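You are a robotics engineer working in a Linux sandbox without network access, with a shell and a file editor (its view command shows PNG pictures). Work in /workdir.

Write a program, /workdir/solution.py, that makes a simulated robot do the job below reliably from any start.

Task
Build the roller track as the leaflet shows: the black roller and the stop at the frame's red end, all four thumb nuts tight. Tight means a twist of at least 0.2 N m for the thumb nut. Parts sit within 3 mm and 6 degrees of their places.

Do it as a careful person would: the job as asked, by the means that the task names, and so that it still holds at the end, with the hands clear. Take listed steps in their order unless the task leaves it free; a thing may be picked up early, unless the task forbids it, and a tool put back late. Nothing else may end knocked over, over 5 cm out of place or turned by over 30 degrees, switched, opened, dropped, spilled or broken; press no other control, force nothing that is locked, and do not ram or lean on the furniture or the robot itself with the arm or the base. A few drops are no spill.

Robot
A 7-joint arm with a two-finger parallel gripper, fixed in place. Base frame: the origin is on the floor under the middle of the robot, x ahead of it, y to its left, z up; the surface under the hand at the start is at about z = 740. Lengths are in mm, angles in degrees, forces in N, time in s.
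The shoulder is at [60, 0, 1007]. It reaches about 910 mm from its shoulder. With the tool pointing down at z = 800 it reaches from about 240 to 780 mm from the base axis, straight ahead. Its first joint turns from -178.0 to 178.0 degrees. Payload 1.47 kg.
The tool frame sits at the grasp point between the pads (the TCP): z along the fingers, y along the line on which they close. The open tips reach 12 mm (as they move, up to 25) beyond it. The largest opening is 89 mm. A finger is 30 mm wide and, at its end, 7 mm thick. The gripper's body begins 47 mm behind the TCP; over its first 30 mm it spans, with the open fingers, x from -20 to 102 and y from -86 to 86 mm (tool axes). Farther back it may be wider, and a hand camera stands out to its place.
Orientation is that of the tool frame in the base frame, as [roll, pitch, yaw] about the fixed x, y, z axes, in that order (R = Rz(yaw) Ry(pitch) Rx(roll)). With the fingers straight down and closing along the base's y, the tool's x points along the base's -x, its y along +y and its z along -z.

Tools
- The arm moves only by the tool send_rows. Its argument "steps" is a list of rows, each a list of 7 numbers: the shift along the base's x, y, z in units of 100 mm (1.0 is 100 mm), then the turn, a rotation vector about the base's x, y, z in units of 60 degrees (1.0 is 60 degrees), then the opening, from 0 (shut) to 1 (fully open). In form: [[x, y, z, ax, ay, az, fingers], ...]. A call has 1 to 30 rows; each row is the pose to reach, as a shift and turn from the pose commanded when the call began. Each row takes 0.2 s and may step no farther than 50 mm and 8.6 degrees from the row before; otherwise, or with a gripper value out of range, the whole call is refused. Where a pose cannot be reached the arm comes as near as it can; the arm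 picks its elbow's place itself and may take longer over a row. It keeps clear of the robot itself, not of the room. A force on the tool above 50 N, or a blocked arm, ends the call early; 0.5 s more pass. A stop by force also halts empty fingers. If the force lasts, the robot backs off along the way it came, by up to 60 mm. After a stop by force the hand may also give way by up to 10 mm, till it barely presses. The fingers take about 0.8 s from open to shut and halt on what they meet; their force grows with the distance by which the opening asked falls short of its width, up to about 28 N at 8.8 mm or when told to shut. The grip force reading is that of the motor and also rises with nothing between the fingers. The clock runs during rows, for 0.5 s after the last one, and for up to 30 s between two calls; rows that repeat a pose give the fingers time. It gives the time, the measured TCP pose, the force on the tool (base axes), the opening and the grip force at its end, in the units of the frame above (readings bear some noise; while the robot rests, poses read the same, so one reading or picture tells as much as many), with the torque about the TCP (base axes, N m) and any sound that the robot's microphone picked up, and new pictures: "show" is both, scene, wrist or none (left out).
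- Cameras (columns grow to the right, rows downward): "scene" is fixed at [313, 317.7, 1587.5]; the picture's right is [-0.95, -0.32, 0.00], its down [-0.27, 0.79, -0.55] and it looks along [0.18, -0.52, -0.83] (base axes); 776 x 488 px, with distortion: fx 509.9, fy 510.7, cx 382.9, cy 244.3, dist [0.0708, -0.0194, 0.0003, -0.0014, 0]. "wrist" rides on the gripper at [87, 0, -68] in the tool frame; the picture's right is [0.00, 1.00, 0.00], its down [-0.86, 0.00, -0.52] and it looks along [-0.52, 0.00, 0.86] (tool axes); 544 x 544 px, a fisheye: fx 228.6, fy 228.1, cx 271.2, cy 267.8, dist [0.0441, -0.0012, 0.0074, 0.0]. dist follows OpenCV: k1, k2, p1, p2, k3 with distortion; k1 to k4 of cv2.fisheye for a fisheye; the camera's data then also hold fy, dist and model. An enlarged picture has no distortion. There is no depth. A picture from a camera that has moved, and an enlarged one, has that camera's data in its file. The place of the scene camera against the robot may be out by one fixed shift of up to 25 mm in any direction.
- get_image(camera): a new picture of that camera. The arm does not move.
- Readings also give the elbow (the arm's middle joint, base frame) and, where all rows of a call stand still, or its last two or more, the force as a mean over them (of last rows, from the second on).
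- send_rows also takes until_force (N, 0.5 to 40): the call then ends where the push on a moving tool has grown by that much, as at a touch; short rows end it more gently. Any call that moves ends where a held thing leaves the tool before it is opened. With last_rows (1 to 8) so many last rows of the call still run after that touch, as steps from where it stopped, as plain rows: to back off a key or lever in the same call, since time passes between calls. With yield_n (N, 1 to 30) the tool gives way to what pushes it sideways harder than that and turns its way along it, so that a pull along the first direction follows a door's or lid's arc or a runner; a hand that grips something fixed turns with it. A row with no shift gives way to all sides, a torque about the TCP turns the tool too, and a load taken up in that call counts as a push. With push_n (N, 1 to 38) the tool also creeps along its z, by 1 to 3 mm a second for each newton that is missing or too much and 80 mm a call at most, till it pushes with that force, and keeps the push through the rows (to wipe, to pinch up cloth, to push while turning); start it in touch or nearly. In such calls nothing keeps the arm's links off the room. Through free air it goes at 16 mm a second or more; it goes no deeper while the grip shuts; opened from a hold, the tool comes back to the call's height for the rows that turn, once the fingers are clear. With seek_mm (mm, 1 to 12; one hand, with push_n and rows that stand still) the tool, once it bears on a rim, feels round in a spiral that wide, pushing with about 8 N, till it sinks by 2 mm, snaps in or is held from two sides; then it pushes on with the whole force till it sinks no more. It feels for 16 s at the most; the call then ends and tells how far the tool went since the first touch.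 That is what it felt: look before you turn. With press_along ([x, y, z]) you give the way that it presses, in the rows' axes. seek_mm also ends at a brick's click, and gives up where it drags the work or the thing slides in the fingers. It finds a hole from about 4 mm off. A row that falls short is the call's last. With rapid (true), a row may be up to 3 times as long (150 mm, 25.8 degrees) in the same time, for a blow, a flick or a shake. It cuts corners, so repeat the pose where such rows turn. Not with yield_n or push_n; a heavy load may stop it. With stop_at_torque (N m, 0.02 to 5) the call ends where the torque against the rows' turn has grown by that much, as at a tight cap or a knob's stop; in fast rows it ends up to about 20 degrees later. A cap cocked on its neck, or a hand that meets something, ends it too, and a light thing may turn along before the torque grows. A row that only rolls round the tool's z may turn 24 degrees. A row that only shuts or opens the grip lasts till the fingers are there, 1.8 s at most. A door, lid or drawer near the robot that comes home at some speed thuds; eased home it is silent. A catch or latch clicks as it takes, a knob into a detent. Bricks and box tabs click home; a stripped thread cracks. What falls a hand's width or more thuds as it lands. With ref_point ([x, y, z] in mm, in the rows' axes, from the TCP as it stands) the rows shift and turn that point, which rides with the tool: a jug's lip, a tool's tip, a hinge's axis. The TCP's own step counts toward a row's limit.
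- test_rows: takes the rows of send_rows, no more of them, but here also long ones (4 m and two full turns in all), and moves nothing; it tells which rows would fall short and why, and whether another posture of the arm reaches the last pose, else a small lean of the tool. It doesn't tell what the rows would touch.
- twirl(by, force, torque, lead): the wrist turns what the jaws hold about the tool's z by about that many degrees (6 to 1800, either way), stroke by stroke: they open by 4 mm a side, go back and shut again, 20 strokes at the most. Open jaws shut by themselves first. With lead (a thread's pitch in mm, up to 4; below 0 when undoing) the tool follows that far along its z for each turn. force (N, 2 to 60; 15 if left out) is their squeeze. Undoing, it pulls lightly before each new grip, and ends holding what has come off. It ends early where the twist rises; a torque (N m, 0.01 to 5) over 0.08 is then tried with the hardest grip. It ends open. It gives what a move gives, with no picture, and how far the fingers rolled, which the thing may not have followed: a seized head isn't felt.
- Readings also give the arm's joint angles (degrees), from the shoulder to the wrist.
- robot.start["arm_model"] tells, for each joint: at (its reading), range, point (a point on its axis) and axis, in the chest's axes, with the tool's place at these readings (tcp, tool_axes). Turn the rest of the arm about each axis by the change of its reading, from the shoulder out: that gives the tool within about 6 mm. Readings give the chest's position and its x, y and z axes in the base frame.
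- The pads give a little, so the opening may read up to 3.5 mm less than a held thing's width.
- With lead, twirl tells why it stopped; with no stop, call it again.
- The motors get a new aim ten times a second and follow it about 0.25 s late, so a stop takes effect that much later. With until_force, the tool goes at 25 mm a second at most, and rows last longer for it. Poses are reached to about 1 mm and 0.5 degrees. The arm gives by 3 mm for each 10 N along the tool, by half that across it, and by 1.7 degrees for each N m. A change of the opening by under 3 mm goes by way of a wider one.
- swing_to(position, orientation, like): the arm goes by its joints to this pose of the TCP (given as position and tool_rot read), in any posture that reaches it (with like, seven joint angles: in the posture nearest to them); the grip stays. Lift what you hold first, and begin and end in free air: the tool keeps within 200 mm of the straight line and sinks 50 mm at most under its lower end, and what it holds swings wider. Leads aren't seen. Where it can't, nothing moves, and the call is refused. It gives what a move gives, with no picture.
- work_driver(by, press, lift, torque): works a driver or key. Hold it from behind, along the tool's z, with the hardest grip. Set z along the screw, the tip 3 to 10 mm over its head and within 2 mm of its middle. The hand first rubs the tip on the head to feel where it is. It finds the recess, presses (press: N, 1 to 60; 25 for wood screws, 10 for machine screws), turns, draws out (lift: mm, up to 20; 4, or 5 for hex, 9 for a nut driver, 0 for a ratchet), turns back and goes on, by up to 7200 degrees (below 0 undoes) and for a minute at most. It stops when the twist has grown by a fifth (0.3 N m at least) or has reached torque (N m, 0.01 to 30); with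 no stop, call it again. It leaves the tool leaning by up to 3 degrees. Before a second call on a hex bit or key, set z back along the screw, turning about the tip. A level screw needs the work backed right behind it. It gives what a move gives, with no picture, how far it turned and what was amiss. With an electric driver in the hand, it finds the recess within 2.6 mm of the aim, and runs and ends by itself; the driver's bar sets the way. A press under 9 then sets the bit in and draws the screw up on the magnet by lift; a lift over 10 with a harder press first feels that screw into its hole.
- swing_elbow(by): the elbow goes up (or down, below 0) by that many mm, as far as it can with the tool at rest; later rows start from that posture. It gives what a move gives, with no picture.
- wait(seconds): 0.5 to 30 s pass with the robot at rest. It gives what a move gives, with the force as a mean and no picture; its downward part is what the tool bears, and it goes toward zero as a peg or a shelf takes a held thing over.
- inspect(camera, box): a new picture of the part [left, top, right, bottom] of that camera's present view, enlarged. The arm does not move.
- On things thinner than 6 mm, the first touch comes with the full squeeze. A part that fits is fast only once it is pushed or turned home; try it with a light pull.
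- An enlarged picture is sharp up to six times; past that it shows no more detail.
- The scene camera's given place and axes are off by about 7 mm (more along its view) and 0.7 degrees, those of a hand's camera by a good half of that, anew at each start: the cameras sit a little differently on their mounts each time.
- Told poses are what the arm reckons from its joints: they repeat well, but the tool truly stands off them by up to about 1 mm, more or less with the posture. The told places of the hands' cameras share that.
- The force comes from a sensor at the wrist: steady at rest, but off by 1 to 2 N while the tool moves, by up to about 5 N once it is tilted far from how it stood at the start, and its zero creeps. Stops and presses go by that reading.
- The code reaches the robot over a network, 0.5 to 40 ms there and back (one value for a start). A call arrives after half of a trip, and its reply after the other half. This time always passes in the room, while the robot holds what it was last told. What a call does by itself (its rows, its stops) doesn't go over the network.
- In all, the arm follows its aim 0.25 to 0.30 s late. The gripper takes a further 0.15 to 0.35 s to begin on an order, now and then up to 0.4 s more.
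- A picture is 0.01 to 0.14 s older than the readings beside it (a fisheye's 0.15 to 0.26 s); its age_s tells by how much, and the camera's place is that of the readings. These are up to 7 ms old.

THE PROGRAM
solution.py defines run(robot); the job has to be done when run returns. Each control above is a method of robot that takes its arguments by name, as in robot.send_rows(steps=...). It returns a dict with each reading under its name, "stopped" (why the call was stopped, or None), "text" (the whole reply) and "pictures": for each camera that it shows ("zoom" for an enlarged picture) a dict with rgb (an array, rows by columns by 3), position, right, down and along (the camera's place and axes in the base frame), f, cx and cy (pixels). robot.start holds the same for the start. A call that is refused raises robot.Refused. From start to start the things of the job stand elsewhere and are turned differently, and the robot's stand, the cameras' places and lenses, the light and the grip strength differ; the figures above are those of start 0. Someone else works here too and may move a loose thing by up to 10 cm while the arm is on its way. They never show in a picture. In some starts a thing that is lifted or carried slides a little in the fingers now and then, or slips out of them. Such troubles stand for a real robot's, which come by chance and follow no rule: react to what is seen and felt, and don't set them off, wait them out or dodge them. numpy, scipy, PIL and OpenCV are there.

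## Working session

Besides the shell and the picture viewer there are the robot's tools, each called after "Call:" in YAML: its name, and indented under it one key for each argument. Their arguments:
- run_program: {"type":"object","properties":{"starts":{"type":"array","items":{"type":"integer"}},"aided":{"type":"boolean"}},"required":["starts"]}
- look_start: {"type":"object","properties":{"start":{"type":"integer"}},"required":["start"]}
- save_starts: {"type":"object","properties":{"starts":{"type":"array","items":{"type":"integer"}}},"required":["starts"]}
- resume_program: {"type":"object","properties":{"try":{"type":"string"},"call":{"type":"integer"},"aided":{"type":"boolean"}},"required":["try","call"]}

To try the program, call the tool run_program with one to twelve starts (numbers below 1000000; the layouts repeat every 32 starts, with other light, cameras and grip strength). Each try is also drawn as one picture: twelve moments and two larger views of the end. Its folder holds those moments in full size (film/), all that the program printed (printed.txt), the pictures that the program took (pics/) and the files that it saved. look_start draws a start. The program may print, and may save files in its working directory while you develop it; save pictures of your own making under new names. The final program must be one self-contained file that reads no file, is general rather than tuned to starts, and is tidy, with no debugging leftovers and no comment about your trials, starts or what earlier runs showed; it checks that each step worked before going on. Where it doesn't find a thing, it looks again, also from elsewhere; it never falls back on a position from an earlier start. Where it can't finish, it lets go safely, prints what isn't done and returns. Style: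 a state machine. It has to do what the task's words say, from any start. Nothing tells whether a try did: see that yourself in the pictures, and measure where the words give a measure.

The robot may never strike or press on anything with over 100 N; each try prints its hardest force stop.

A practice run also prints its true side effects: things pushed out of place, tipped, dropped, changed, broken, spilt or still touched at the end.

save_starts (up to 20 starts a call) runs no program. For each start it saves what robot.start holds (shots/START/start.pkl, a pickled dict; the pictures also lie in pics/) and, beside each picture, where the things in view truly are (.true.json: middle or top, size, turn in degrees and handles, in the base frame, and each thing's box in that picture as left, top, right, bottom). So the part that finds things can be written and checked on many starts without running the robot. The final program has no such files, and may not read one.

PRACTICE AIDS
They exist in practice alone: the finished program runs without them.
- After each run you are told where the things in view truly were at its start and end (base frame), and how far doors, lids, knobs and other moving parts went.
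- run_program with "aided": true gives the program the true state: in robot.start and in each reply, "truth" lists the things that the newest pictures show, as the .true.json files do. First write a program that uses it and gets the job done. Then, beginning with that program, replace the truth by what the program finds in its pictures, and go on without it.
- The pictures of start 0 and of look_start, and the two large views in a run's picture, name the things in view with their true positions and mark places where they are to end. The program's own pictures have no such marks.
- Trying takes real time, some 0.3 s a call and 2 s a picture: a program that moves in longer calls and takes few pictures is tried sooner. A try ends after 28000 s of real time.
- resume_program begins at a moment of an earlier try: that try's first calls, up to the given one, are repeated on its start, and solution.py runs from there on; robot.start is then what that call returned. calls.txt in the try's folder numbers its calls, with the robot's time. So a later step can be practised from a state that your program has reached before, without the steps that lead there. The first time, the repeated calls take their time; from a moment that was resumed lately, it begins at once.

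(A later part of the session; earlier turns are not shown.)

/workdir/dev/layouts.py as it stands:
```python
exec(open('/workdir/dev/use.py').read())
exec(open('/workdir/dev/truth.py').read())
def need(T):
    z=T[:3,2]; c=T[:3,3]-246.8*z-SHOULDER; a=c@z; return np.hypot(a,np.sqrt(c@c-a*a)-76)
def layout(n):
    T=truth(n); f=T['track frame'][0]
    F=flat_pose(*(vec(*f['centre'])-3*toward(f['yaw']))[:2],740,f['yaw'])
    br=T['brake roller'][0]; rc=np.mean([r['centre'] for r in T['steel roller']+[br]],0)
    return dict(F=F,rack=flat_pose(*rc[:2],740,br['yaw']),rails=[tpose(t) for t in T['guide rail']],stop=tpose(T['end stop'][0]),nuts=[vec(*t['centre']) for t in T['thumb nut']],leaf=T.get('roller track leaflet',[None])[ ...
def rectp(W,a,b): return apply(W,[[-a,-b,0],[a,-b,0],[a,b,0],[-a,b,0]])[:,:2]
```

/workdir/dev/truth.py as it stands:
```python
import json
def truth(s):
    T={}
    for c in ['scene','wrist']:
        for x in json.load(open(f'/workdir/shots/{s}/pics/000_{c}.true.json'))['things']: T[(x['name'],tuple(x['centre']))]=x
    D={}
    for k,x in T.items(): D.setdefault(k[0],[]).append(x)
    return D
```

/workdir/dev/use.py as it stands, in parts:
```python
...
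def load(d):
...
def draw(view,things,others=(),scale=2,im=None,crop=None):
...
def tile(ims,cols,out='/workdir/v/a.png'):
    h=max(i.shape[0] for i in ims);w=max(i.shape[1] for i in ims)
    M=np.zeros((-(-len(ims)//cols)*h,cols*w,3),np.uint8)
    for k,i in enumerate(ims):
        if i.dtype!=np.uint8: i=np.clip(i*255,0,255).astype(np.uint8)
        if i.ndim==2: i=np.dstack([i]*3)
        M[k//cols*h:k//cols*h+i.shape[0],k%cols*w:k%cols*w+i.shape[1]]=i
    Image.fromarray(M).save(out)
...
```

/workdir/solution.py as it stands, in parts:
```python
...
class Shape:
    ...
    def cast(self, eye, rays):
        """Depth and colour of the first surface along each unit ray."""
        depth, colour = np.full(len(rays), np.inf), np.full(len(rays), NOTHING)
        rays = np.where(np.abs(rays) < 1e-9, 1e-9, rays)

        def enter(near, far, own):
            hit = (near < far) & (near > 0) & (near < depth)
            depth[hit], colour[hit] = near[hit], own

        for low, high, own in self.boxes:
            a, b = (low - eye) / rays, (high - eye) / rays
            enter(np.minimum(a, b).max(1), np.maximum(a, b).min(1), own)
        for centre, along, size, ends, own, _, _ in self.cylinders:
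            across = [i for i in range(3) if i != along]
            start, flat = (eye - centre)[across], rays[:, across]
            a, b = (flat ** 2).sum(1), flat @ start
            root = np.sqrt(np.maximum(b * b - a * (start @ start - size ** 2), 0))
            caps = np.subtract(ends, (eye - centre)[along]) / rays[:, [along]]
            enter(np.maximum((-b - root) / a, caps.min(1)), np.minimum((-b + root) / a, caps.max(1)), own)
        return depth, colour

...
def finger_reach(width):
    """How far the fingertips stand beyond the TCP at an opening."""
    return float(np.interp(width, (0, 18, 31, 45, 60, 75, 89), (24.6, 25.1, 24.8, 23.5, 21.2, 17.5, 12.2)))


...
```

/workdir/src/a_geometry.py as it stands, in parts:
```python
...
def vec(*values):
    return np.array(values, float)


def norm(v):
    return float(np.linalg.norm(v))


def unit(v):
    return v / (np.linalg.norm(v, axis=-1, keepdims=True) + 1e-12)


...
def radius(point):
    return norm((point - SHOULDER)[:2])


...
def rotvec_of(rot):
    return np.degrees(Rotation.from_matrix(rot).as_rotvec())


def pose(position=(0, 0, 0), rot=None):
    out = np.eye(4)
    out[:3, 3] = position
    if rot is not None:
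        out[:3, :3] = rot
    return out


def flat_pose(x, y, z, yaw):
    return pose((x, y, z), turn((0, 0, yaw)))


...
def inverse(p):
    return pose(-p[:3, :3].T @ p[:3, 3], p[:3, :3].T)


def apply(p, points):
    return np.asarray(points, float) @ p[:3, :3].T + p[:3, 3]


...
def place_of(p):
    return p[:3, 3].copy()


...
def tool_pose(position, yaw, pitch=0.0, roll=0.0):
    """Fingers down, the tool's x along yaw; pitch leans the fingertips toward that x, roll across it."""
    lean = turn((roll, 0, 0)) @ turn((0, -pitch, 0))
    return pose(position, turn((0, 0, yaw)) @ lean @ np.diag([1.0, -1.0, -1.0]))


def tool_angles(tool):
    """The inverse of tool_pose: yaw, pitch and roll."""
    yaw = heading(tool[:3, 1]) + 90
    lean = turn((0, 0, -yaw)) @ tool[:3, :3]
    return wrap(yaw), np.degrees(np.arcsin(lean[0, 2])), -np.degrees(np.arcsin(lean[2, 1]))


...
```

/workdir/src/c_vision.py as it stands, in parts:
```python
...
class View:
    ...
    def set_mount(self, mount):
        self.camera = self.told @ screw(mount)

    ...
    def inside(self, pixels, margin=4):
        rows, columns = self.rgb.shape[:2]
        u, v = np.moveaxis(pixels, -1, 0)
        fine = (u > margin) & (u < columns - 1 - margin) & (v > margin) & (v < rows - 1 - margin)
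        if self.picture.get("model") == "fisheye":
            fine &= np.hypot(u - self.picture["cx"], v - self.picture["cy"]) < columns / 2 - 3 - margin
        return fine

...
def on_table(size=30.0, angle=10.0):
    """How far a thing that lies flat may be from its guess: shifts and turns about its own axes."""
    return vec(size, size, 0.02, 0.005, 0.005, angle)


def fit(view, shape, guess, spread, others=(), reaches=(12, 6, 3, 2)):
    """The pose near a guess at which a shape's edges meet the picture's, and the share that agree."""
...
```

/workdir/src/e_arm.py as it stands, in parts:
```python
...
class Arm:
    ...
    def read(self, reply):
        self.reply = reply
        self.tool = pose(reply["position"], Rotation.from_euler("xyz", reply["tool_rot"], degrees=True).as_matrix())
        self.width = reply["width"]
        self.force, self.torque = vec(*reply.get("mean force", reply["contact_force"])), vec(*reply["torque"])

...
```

View /workdir/v/a.png

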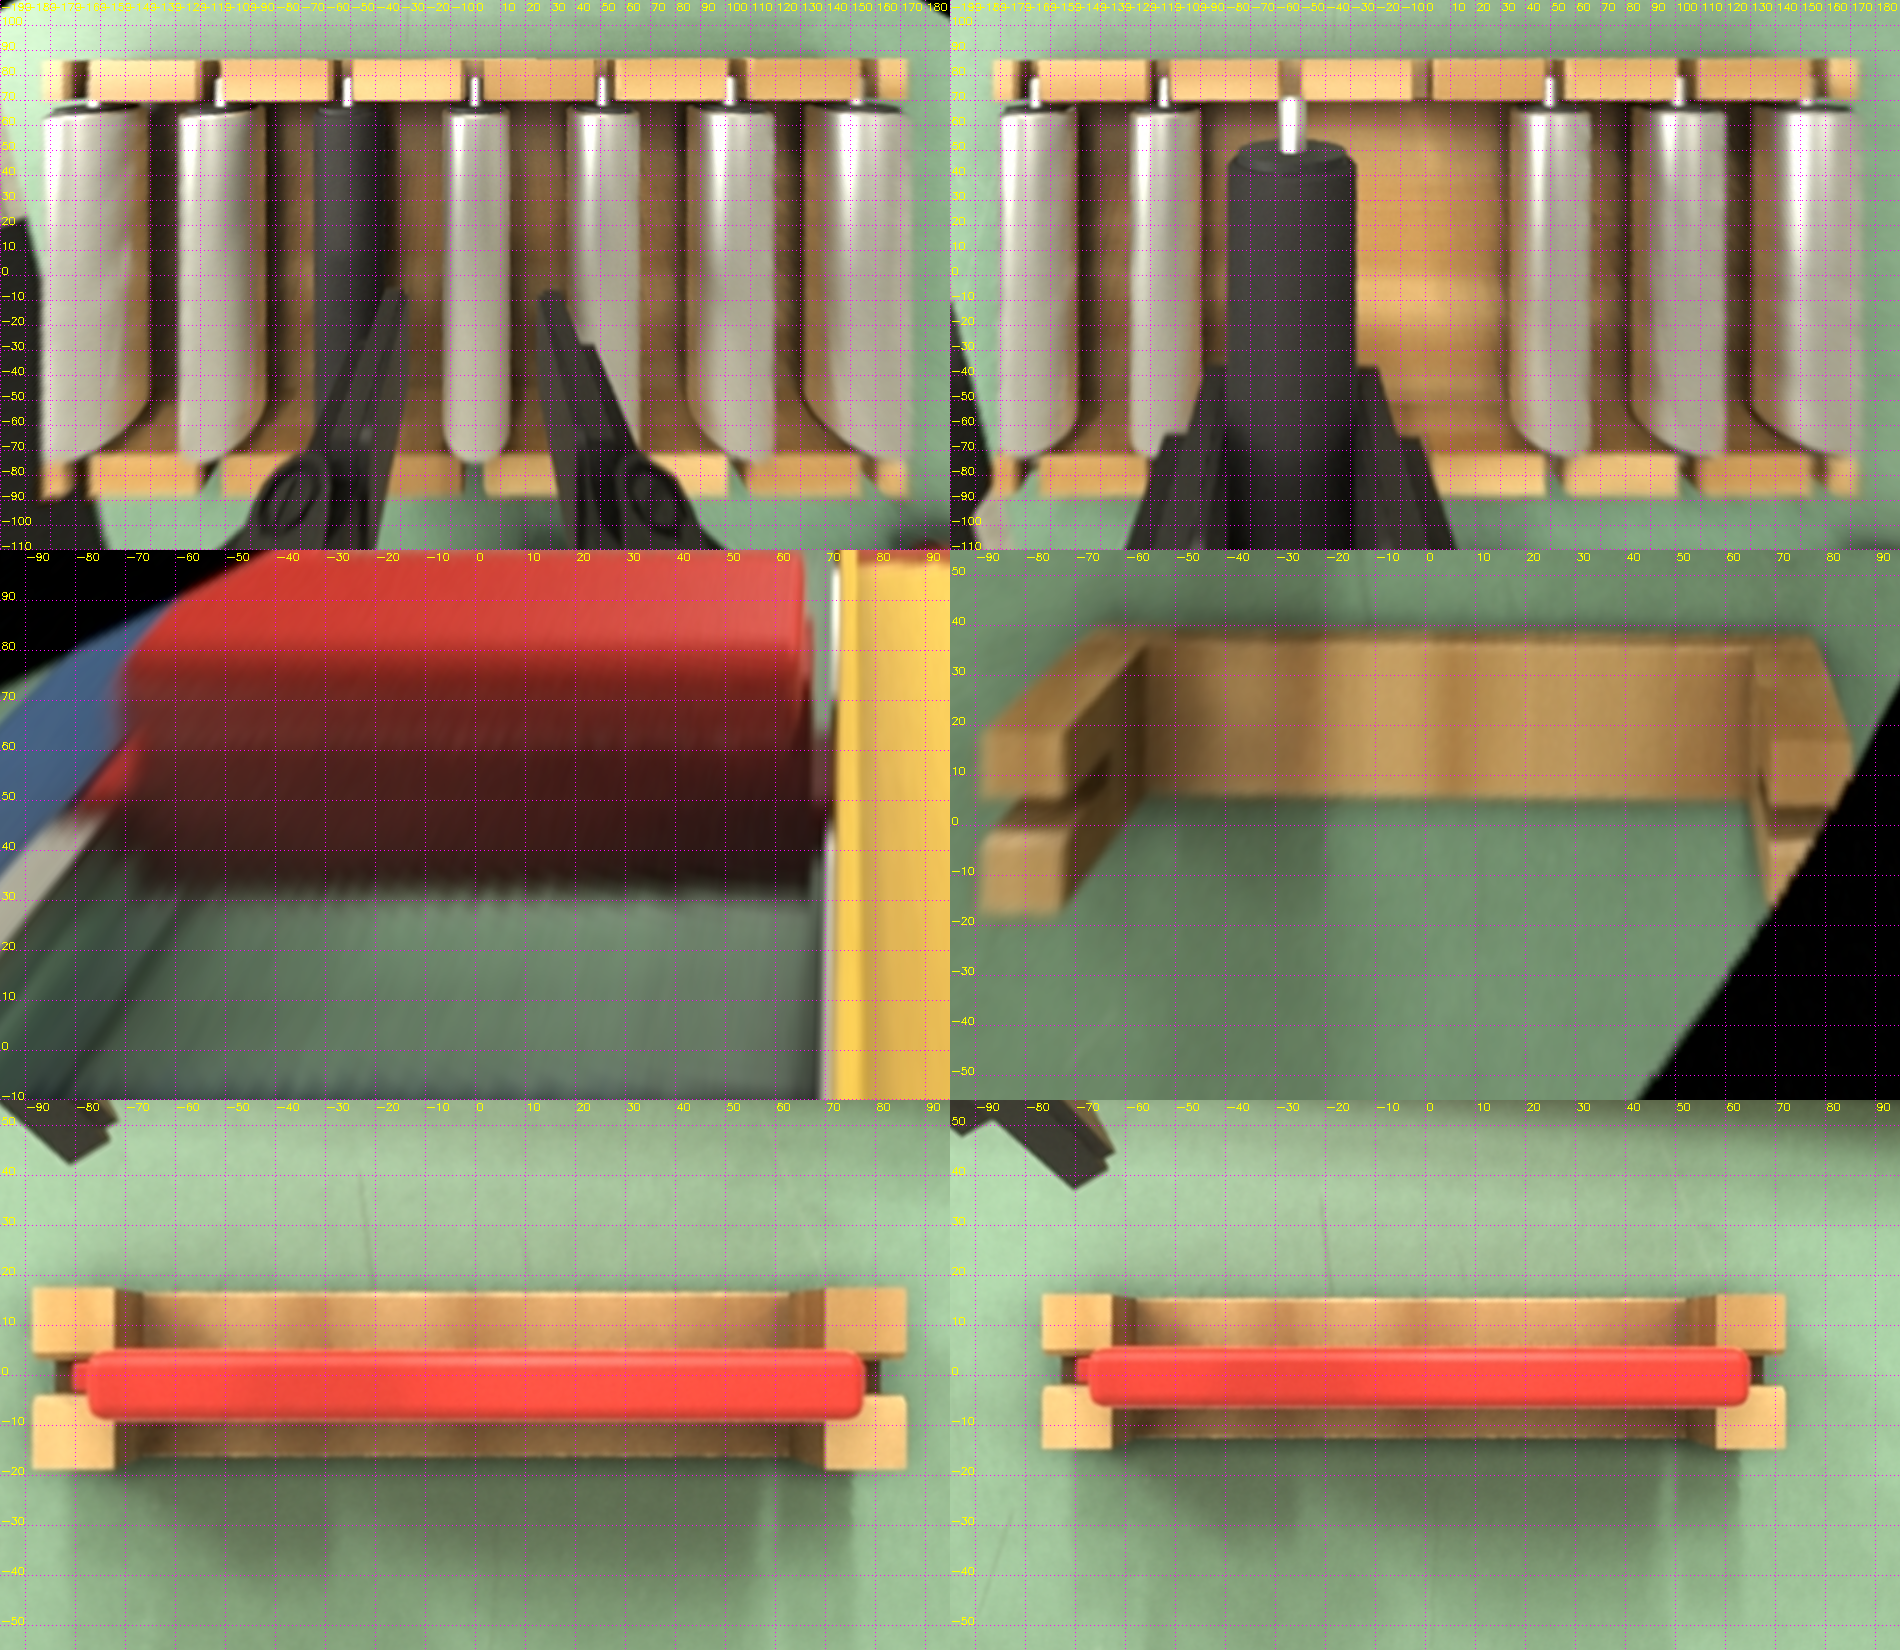

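```bash
cd /workdir; cp -r src /tmp/src_old; cat > src/b_shapes.py <<'E'


# --------------------------------------------------------------------------------------
# Shapes of the things, as boxes and cylinders with a colour each.
# --------------------------------------------------------------------------------------
NOTHING, HAND, BLUE, RED, YELLOW, WOOD, STEEL, BLACK, BRASS, PAPER = range(10)


class Shape:
    """Casts rays at a thing and lists points on its edges, a step apart where a step is given."""

    def __init__(self):
        self.boxes, self.cylinders, self.holes = [], [], []

    def box(self, low, high, colour, step=None, fillet=0.0):
        self.boxes.append((np.minimum(low, high) * 1.0, np.maximum(low, high) * 1.0, colour, step, fillet))
        return self

    def cylinder(self, first, second, size, colour, step=None, hollow=False):
        """From one end's middle to the other's, along an axis; a hollow one is a hole through a box."""
        along = int(np.argmax(np.abs(np.subtract(second, first))))
        ends = np.minimum(first, second) * 1.0, np.maximum(first, second) * 1.0
        (self.holes if hollow else self.cylinders).append((*ends, along, size / 2, colour, step))
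        return self

    def joined(self, other, where, edges=False):
        """A copy with another shape added, which stands square to this one."""
        both = Shape()
        both.boxes, both.cylinders, both.holes = list(self.boxes), list(self.cylinders), list(self.holes)
        for low, high, colour, step, fillet in other.boxes:
            both.box(*apply(where, (low, high)), colour, edges and step, fillet)
        for group in (other.cylinders, other.holes):
            for low, high, _, size, colour, step in group:
                both.cylinder(*apply(where, (low, high)), 2 * size, colour, edges and step, group is other.holes)
        return both

    def cast(self, eye, rays):
        """Depth and colour of the first surface along each unit ray."""
        depth, colour = np.full(len(rays), np.inf), np.full(len(rays), NOTHING)
        rays = np.where(np.abs(rays) < 1e-9, 1e-9, rays)

        def span(low, high, along, size):
            across = [i for i in range(3) if i != along]
            start, flat = (eye - low)[across], rays[:, across]
            a, b = (flat ** 2).sum(1), flat @ start
            root = np.sqrt(np.maximum(b * b - a * (start @ start - size ** 2), 0))
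            first, second = (low - eye)[along] / rays[:, along], (high - eye)[along] / rays[:, along]
            return (np.maximum((-b - root) / a, np.minimum(first, second)),
                    np.minimum((-b + root) / a, np.maximum(first, second)))

        def enter(near, far, own):
            hit = (near < far) & (near > 0) & (near < depth)
            depth[hit], colour[hit] = near[hit], own

        gaps = [span(*hole[:4]) for hole in self.holes]
        for low, high, own, _, _ in self.boxes:
            a, b = (low - eye) / rays, (high - eye) / rays
            near, far = np.minimum(a, b).max(1), np.maximum(a, b).min(1)
            for start, end in gaps:
                near = np.where((start <= near + 1e-6) & (near < end), end + 1e-6, near)
            enter(near, far, own)
        for low, high, along, size, own, _ in self.cylinders:
            enter(*span(low, high, along, size), own)
        return depth, colour

    def distance(self, points):
        """How far each point is from the surface, negative inside."""
        outside = [np.maximum(low - points, points - high) for low, high, *_ in self.boxes]
        for low, high, along, size, _, _ in self.cylinders:
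            aside = np.linalg.norm(np.delete(points - low, along, 1), axis=1) - size
            outside.append(np.column_stack([aside, np.maximum(low - points, points - high)[:, along]]))
        return np.min([np.linalg.norm(np.maximum(d, 0), axis=1) + np.minimum(d.max(1), 0) for d in outside], 0)

    def edges(self, eye):
        """Columns of point, tangent, direction of the rounded corner, fillet and colour."""
        rows = []
        for low, high, colour, step, fillet in self.boxes:
            for along, a, b in product(range(3 if step else 0), (1, -1), (1, -1)):
                axis, first, second = np.roll(np.eye(3), -along, 0)
                corner, half = a * first + b * second, max((high - low)[along] / 2 - 1 - fillet, 0)
                steps = np.linspace(-half, half, int(2 * half / step) + 3)[1:-1, None]
                rows.append(((low + high + corner * (high - low)) / 2 + steps * axis, axis, corner, fillet, colour))
        for low, high, along, size, colour, step in self.cylinders + self.holes:
            if not step:
                continue
            axis, first, second = np.roll(np.eye(3), -along, 0)
            angles = np.linspace(0, 2 * np.pi, max(12, int(2 * np.pi * size / step)), endpoint=False)[:, None]
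            spokes = np.cos(angles) * first + np.sin(angles) * second
            rows += [(end + size * spokes, np.cross(axis, spokes), 0, 0, colour) for end in (low, high)]
            offset = (eye - low) * (1 - axis)
            share = size / max(norm(offset), size + 0.01)
            for side in (1, -1):
                spoke = share * unit(offset) + side * np.sqrt(1 - share ** 2) * np.cross(axis, unit(offset))
                line = np.linspace(low, high, int(norm(high - low) / step / 2) + 3)[1:-1]
                rows.append((line + size * spoke, axis, 0, 0, colour))
        return [np.concatenate([np.broadcast_to(row[k], row[0].shape if k < 3 else len(row[0])) for row in rows])
                for k in range(5)]


def grid(xs, ys, zs):
    return np.array(list(product(np.atleast_1d(xs), np.atleast_1d(ys), np.atleast_1d(zs))), float)


def finger_reach(width):
    """How far the fingertips stand beyond the TCP at an opening."""
    return float(np.interp(width, (0, 18, 31, 45, 60, 75, 89), (24.6, 25.1, 24.8, 23.5, 21.2, 17.5, 12.2)))


def hand_shape(width):
    """A generous outline of the fingers and the gripper's body, in the tool frame, to mask them in pictures."""
    shape, tip = Shape(), finger_reach(width)
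    for side in (1, -1):
        inner = side * (width / 2 - 0.5)
        shape.box((-16.5, inner, tip - 48), (16.5, inner + side * 9, tip + 1.5), HAND)
        shape.box((-12, inner, tip - 60), (12, inner + side * 17, tip - 8), HAND)
        shape.box((-16, inner - side * 2, -70), (16, inner + side * 24, tip - 38), HAND)
        shape.box((-16, side * 10, -70), (16, inner + side * 45, tip - 48), HAND)
    return shape.box((-20, -80, -120), (24, 80, -45), HAND)


def hand_points(width):
    """Points on the fingers, the gripper's body, the camera and the wrist, in the tool frame."""
    tip, sides = finger_reach(width), vec(1, -1)[:, None]

    def pair(xs, offsets, zs):
        return grid(xs, (sides * (width / 2 + vec(*offsets))).ravel(), zs)

    return np.concatenate([
        pair((-15, -5, 5, 15), (0, 7), tip - vec(0, 7, 14, 28)), pair((-9, 9), (13,), tip - vec(15, 28)),
        pair((-15, 15), (0, 20), -20), pair((-15, 15), (44,), -47), grid((-20, 10, 40), (-50, 0, 50), (-47, -100)),
        grid((70, 102), (-22, 0, 22), (-47, -70, -95)), grid((-50, 0, 50), (-50, 0, 50), (-150, -200, -250))])


# The frame: origin on the table under its middle, x toward the red end.
FRAME_TOP = 50.0
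SLOT_X = 44.0 * (np.arange(8) - 3.5)
STUDS = grid((-110, 110), (-96, 96), FRAME_TOP)
STUD = Shape().cylinder((0, 0, 0), (0, 0, 15), 6, STEEL, 1.2)


def frame_shape():
    shape = Shape()
    for side in (1, -1):
        shape.box((-172, 81 * side, 10), (172, 111 * side, FRAME_TOP), BLUE, 4, 0.8)
        shape.box((172, 71 * side, 10), (178, 111 * side, FRAME_TOP), RED, 3, 1.5)
        shape.box((-172, 71 * side, 10), (172, 81 * side, FRAME_TOP), STEEL)
        shape.box((119 * side, -71, 0), (143 * side, 71, 18), BLUE, 6, 0.8)
    for stud in STUDS:
        shape = shape.joined(STUD, pose(stud))
    return shape


def roller_shape(colour):
    """Origin in the middle of the axle, x along it."""
    shape = Shape().cylinder((-66, 0, 0), (66, 0, 0), 28, colour, 2.5 if colour == BLACK else None)
    for side in (1, -1):
        shape.cylinder((66 * side, 0, 0), (69 * side, 0, 0), 24, BLACK, 1.2)
        shape.cylinder((69 * side, 0, 0), (79 * side, 0, 0), 6, STEEL)
    return shape


def cradle_shape(half_length, half_width, height):
    """The wooden stands of the rollers and of the stop: a board with a wall at both ends of x."""
    shape = Shape().box((-half_length, -half_width, 0), (half_length, half_width, 4), WOOD, 6)
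    for side in (1, -1):
        shape.box((71 * side, -half_width, 0), (half_length * side, half_width, height), WOOD, 4)
    return shape


FRAME = frame_shape()
STEEL_ROLLER, BLACK_ROLLER = roller_shape(STEEL), roller_shape(BLACK)
RACK, HOLDER = cradle_shape(87, 173, 30), cradle_shape(87, 18, 27)
RACK_PLACES = [pose((0, 53 * k, 23)) for k in range(-3, 4)]
STOP = (Shape().box((-69, -3, 0), (69, 3, 40), RED, 4, 0.5).box((-79.5, -3, 8), (79.5, 3, 22), RED, 1.5, 0.5)
        .box((-66, -6, 38), (66, 6, 54), RED, 2, 3))
RAIL = (Shape().box((-172, -2, 0), (172, 36, 4), YELLOW, 6, 0.5).box((-172, -2, 0), (172, 2, 20), YELLOW, 6, 0.5)
        .cylinder((-110, 21, 0), (-110, 21, 4), 7.5, YELLOW, 0.8, hollow=True)
        .cylinder((110, 21, 0), (110, 21, 4), 7.5, YELLOW, 0.8, hollow=True))
NUT = Shape().cylinder((0, 0, 0), (0, 0, 18), 12, BRASS, 1.5).cylinder((0, 0, 18), (0, 0, 30), 26.4, BLACK, 1.5)
E
sed -i '1i from itertools import product\n' src/a_geometry.py
python3 - <<'E'
import re
s=open('/workdir/src/a_geometry.py').read().rstrip('\n')+'\n'
open('/workdir/src/a_geometry.py','w').write(s)
E
cat > /tmp/a.py <<'E'
exec(open('/workdir/dev/layouts.py').read())
V,T=load('008_start7')
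m=vec(0.97,2.25,-7.19,0.229,-0.163,0.475)
for v in V: v.set_mount(m)
L=layout(7)
F=flat_pose(511.83,-175.49,740,77.89)
R=L['rack']@flat_pose(0,0,0,90); S=L['stop']@flat_pose(0,0,0,90)
def rep(tag,v,shape,g,spread,others=(),ref=None):
    t=time.time(); w,q=fit(v,shape,g,spread,others); d=inverse(g if ref is None else ref)@w
    print(tag,'q %.2f'%q,place_of(d),rotvec_of(d[:3,:3]),'%.2fs'%(time.time()-t))
    return draw(v,[(shape,w)],others)
ims=[]
rollers=[(STEEL_ROLLER,R@p) for p in RACK_PLACES]
ims.append(rep('rack',V[15],RACK,R,on_table(),rollers))
rep('rack',V[17],RACK,R,on_table(),rollers);rep('rack',V[24],RACK,R,on_table(),rollers);rep('rack',V[26],RACK,R,on_table(),rollers)
H=vec(8,1,5,0.3,6,0.3)
ims.append(rep('roller',V[21],STEEL_ROLLER,V[21].tool@pose((0,0,15),np.diag([1.,-1,-1])),H))
rep('roller',V[19],STEEL_ROLLER,V[19].tool@pose((0,0,15),np.diag([1.,-1,-1])),H)
ims.append(rep('black',V[30],BLACK_ROLLER,V[30].tool@pose((0,0,15),np.diag([1.,-1,-1])),H))
rep('black',V[28],BLACK_ROLLER,V[28].tool@pose((0,0,15),np.diag([1.,-1,-1])),H)
ims.append(rep('stop',V[35],STOP,S@pose((0,0,7)),on_table(),[(HOLDER,S)]))
rep('stop',V[33],STOP,S@pose((0,0,7)),on_table(),[(HOLDER,S)])
hs=inverse(tool_pose(S[:3,3]*(1,1,0)+(0,0,803),tool_angles(V[35].tool)[0],15))@S@pose((0,0,7))
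ims.append(rep('stop held',V[39],STOP,V[39].tool@hs,H))
rep('stop held',V[37],STOP,V[37].tool@hs,H)
g=min(L['rails'],key=lambda g:radius(place_of(g)))@pose((0,-17,0))
ims.append(rep('rail',V[42],RAIL,g,on_table()))
for i in (44,46,48): rep('rail',V[i],RAIL,g,on_table())
tile(ims,3)
ims=[]
hr=pose((0,0,31),np.diag([1.,-1,-1]))
ims.append(rep('rail held',V[49],RAIL,V[49].tool@hr,H))
ims.append(rep('rail held',V[50],RAIL,V[50].tool@hr,H))
n=pose((*L['nuts'][0][:2],740))
ims.append(rep('nut',V[53],NUT,n,on_table()))
for i in (55,57): rep('nut',V[i],NUT,n,on_table())
hn=pose((0,0,37),np.diag([1.,-1,-1]))
ims.append(rep('nut held',V[59],NUT,V[59].tool@hn,H))
ims.append(rep('nut held',V[61],NUT,V[61].tool@hn,H))
tr=FRAME.joined(RAIL,flat_pose(0,75,50,0),True).joined(STEEL_ROLLER,flat_pose(-154,0,41,90)).joined(BLACK_ROLLER,flat_pose(110,0,41,90)).joined(STOP,flat_pose(154,0,30,90))
ims.append(rep('track',V[61],tr,F,on_table(),[(NUT,V[61].tool@hn)]))
rep('track',V[52],tr,F,on_table())
tile(ims,3,'/workdir/v/b.png')
E
python3 /tmp/a.py
```

```text
rack q 0.60 [ 0.25 -0.13  0.  ] [-0.    0.    0.17] 0.07s
rack q 0.45 [-0.98  0.22  0.  ] [0.  0.  0.1] 0.06s
rack q 0.57 [-0.84  0.12  0.01] [-0.    0.    0.14] 0.06s
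rack q 0.56 [ -0.78 -10.68   0.01] [-0.    0.    0.13] 0.06s
roller q 0.89 [-2.49 -1.24  0.38] [-0.    1.78 -0.17] 0.02s
roller q 1.00 [-2.75 -0.61 -0.8 ] [-0.    1.6  -0.32] 0.03s
black q 0.96 [-1.48 -0.82 -4.91] [ 0.   -0.32 -0.3 ] 0.03s
black q 0.99 [-1.41 -0.13 -0.76] [ 0.   -0.29 -0.15] 0.03s
stop q 0.97 [-0.95 -1.09 -0.  ] [-0.   -0.   -0.17] 0.05s
stop q 0.97 [ 0.09 -0.25 -0.  ] [-0.   -0.    0.05] 0.05s
stop held q 1.00 [-0.45 -0.84 -2.29] [-0.17 -1.26 -0.63] 0.04s
stop held q 1.00 [ 0.28 -1.06 -3.87] [-0.07 -2.21 -0.48] 0.04s
rail q 0.98 [ 0.13 -0.11  0.  ] [ 0.   -0.   -0.74] 0.04s
rail q 0.94 [-1.14 -0.01 -0.  ] [ 0.    0.   -0.86] 0.04s
rail q 0.62 [-2.61  0.4   0.  ] [ 0.   -0.   -0.84] 0.03s
rail q 0.91 [-0.84 -0.1   0.  ] [ 0.   -0.   -0.58] 0.03s
rail held q 0.94 [-0.75 -0.53  0.54] [ 0.26 -0.51 -0.35] 0.04s
rail held q 0.89 [-0.4  -0.41 -1.11] [ 0.16  0.05 -0.19] 0.04s
nut q 1.00 [-0.34 -1.21  0.  ] [-0.   -0.   -0.07] 0.02s
nut q 0.74 [-0.5  -1.09  0.  ] [-0.   -0.   -0.06] 0.02s
nut q 0.62 [-0.06 -0.67  0.  ] [ 0.   -0.   -0.06] 0.03s
nut held q 0.70 [ 1.45 -0.7  -0.31] [ 0.03 -3.49  0.  ] 0.03s
nut held q 0.82 [ 0.95 -0.93 -0.8 ] [ 0.06 -2.19  0.  ] 0.03s
track q 0.65 [-2.26 -1.95  0.  ] [ 0.   -0.    0.13] 0.12s
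track q 0.81 [ 0.07 -0.48 -0.  ] [ 0.  -0.   0.1] 0.15s
```

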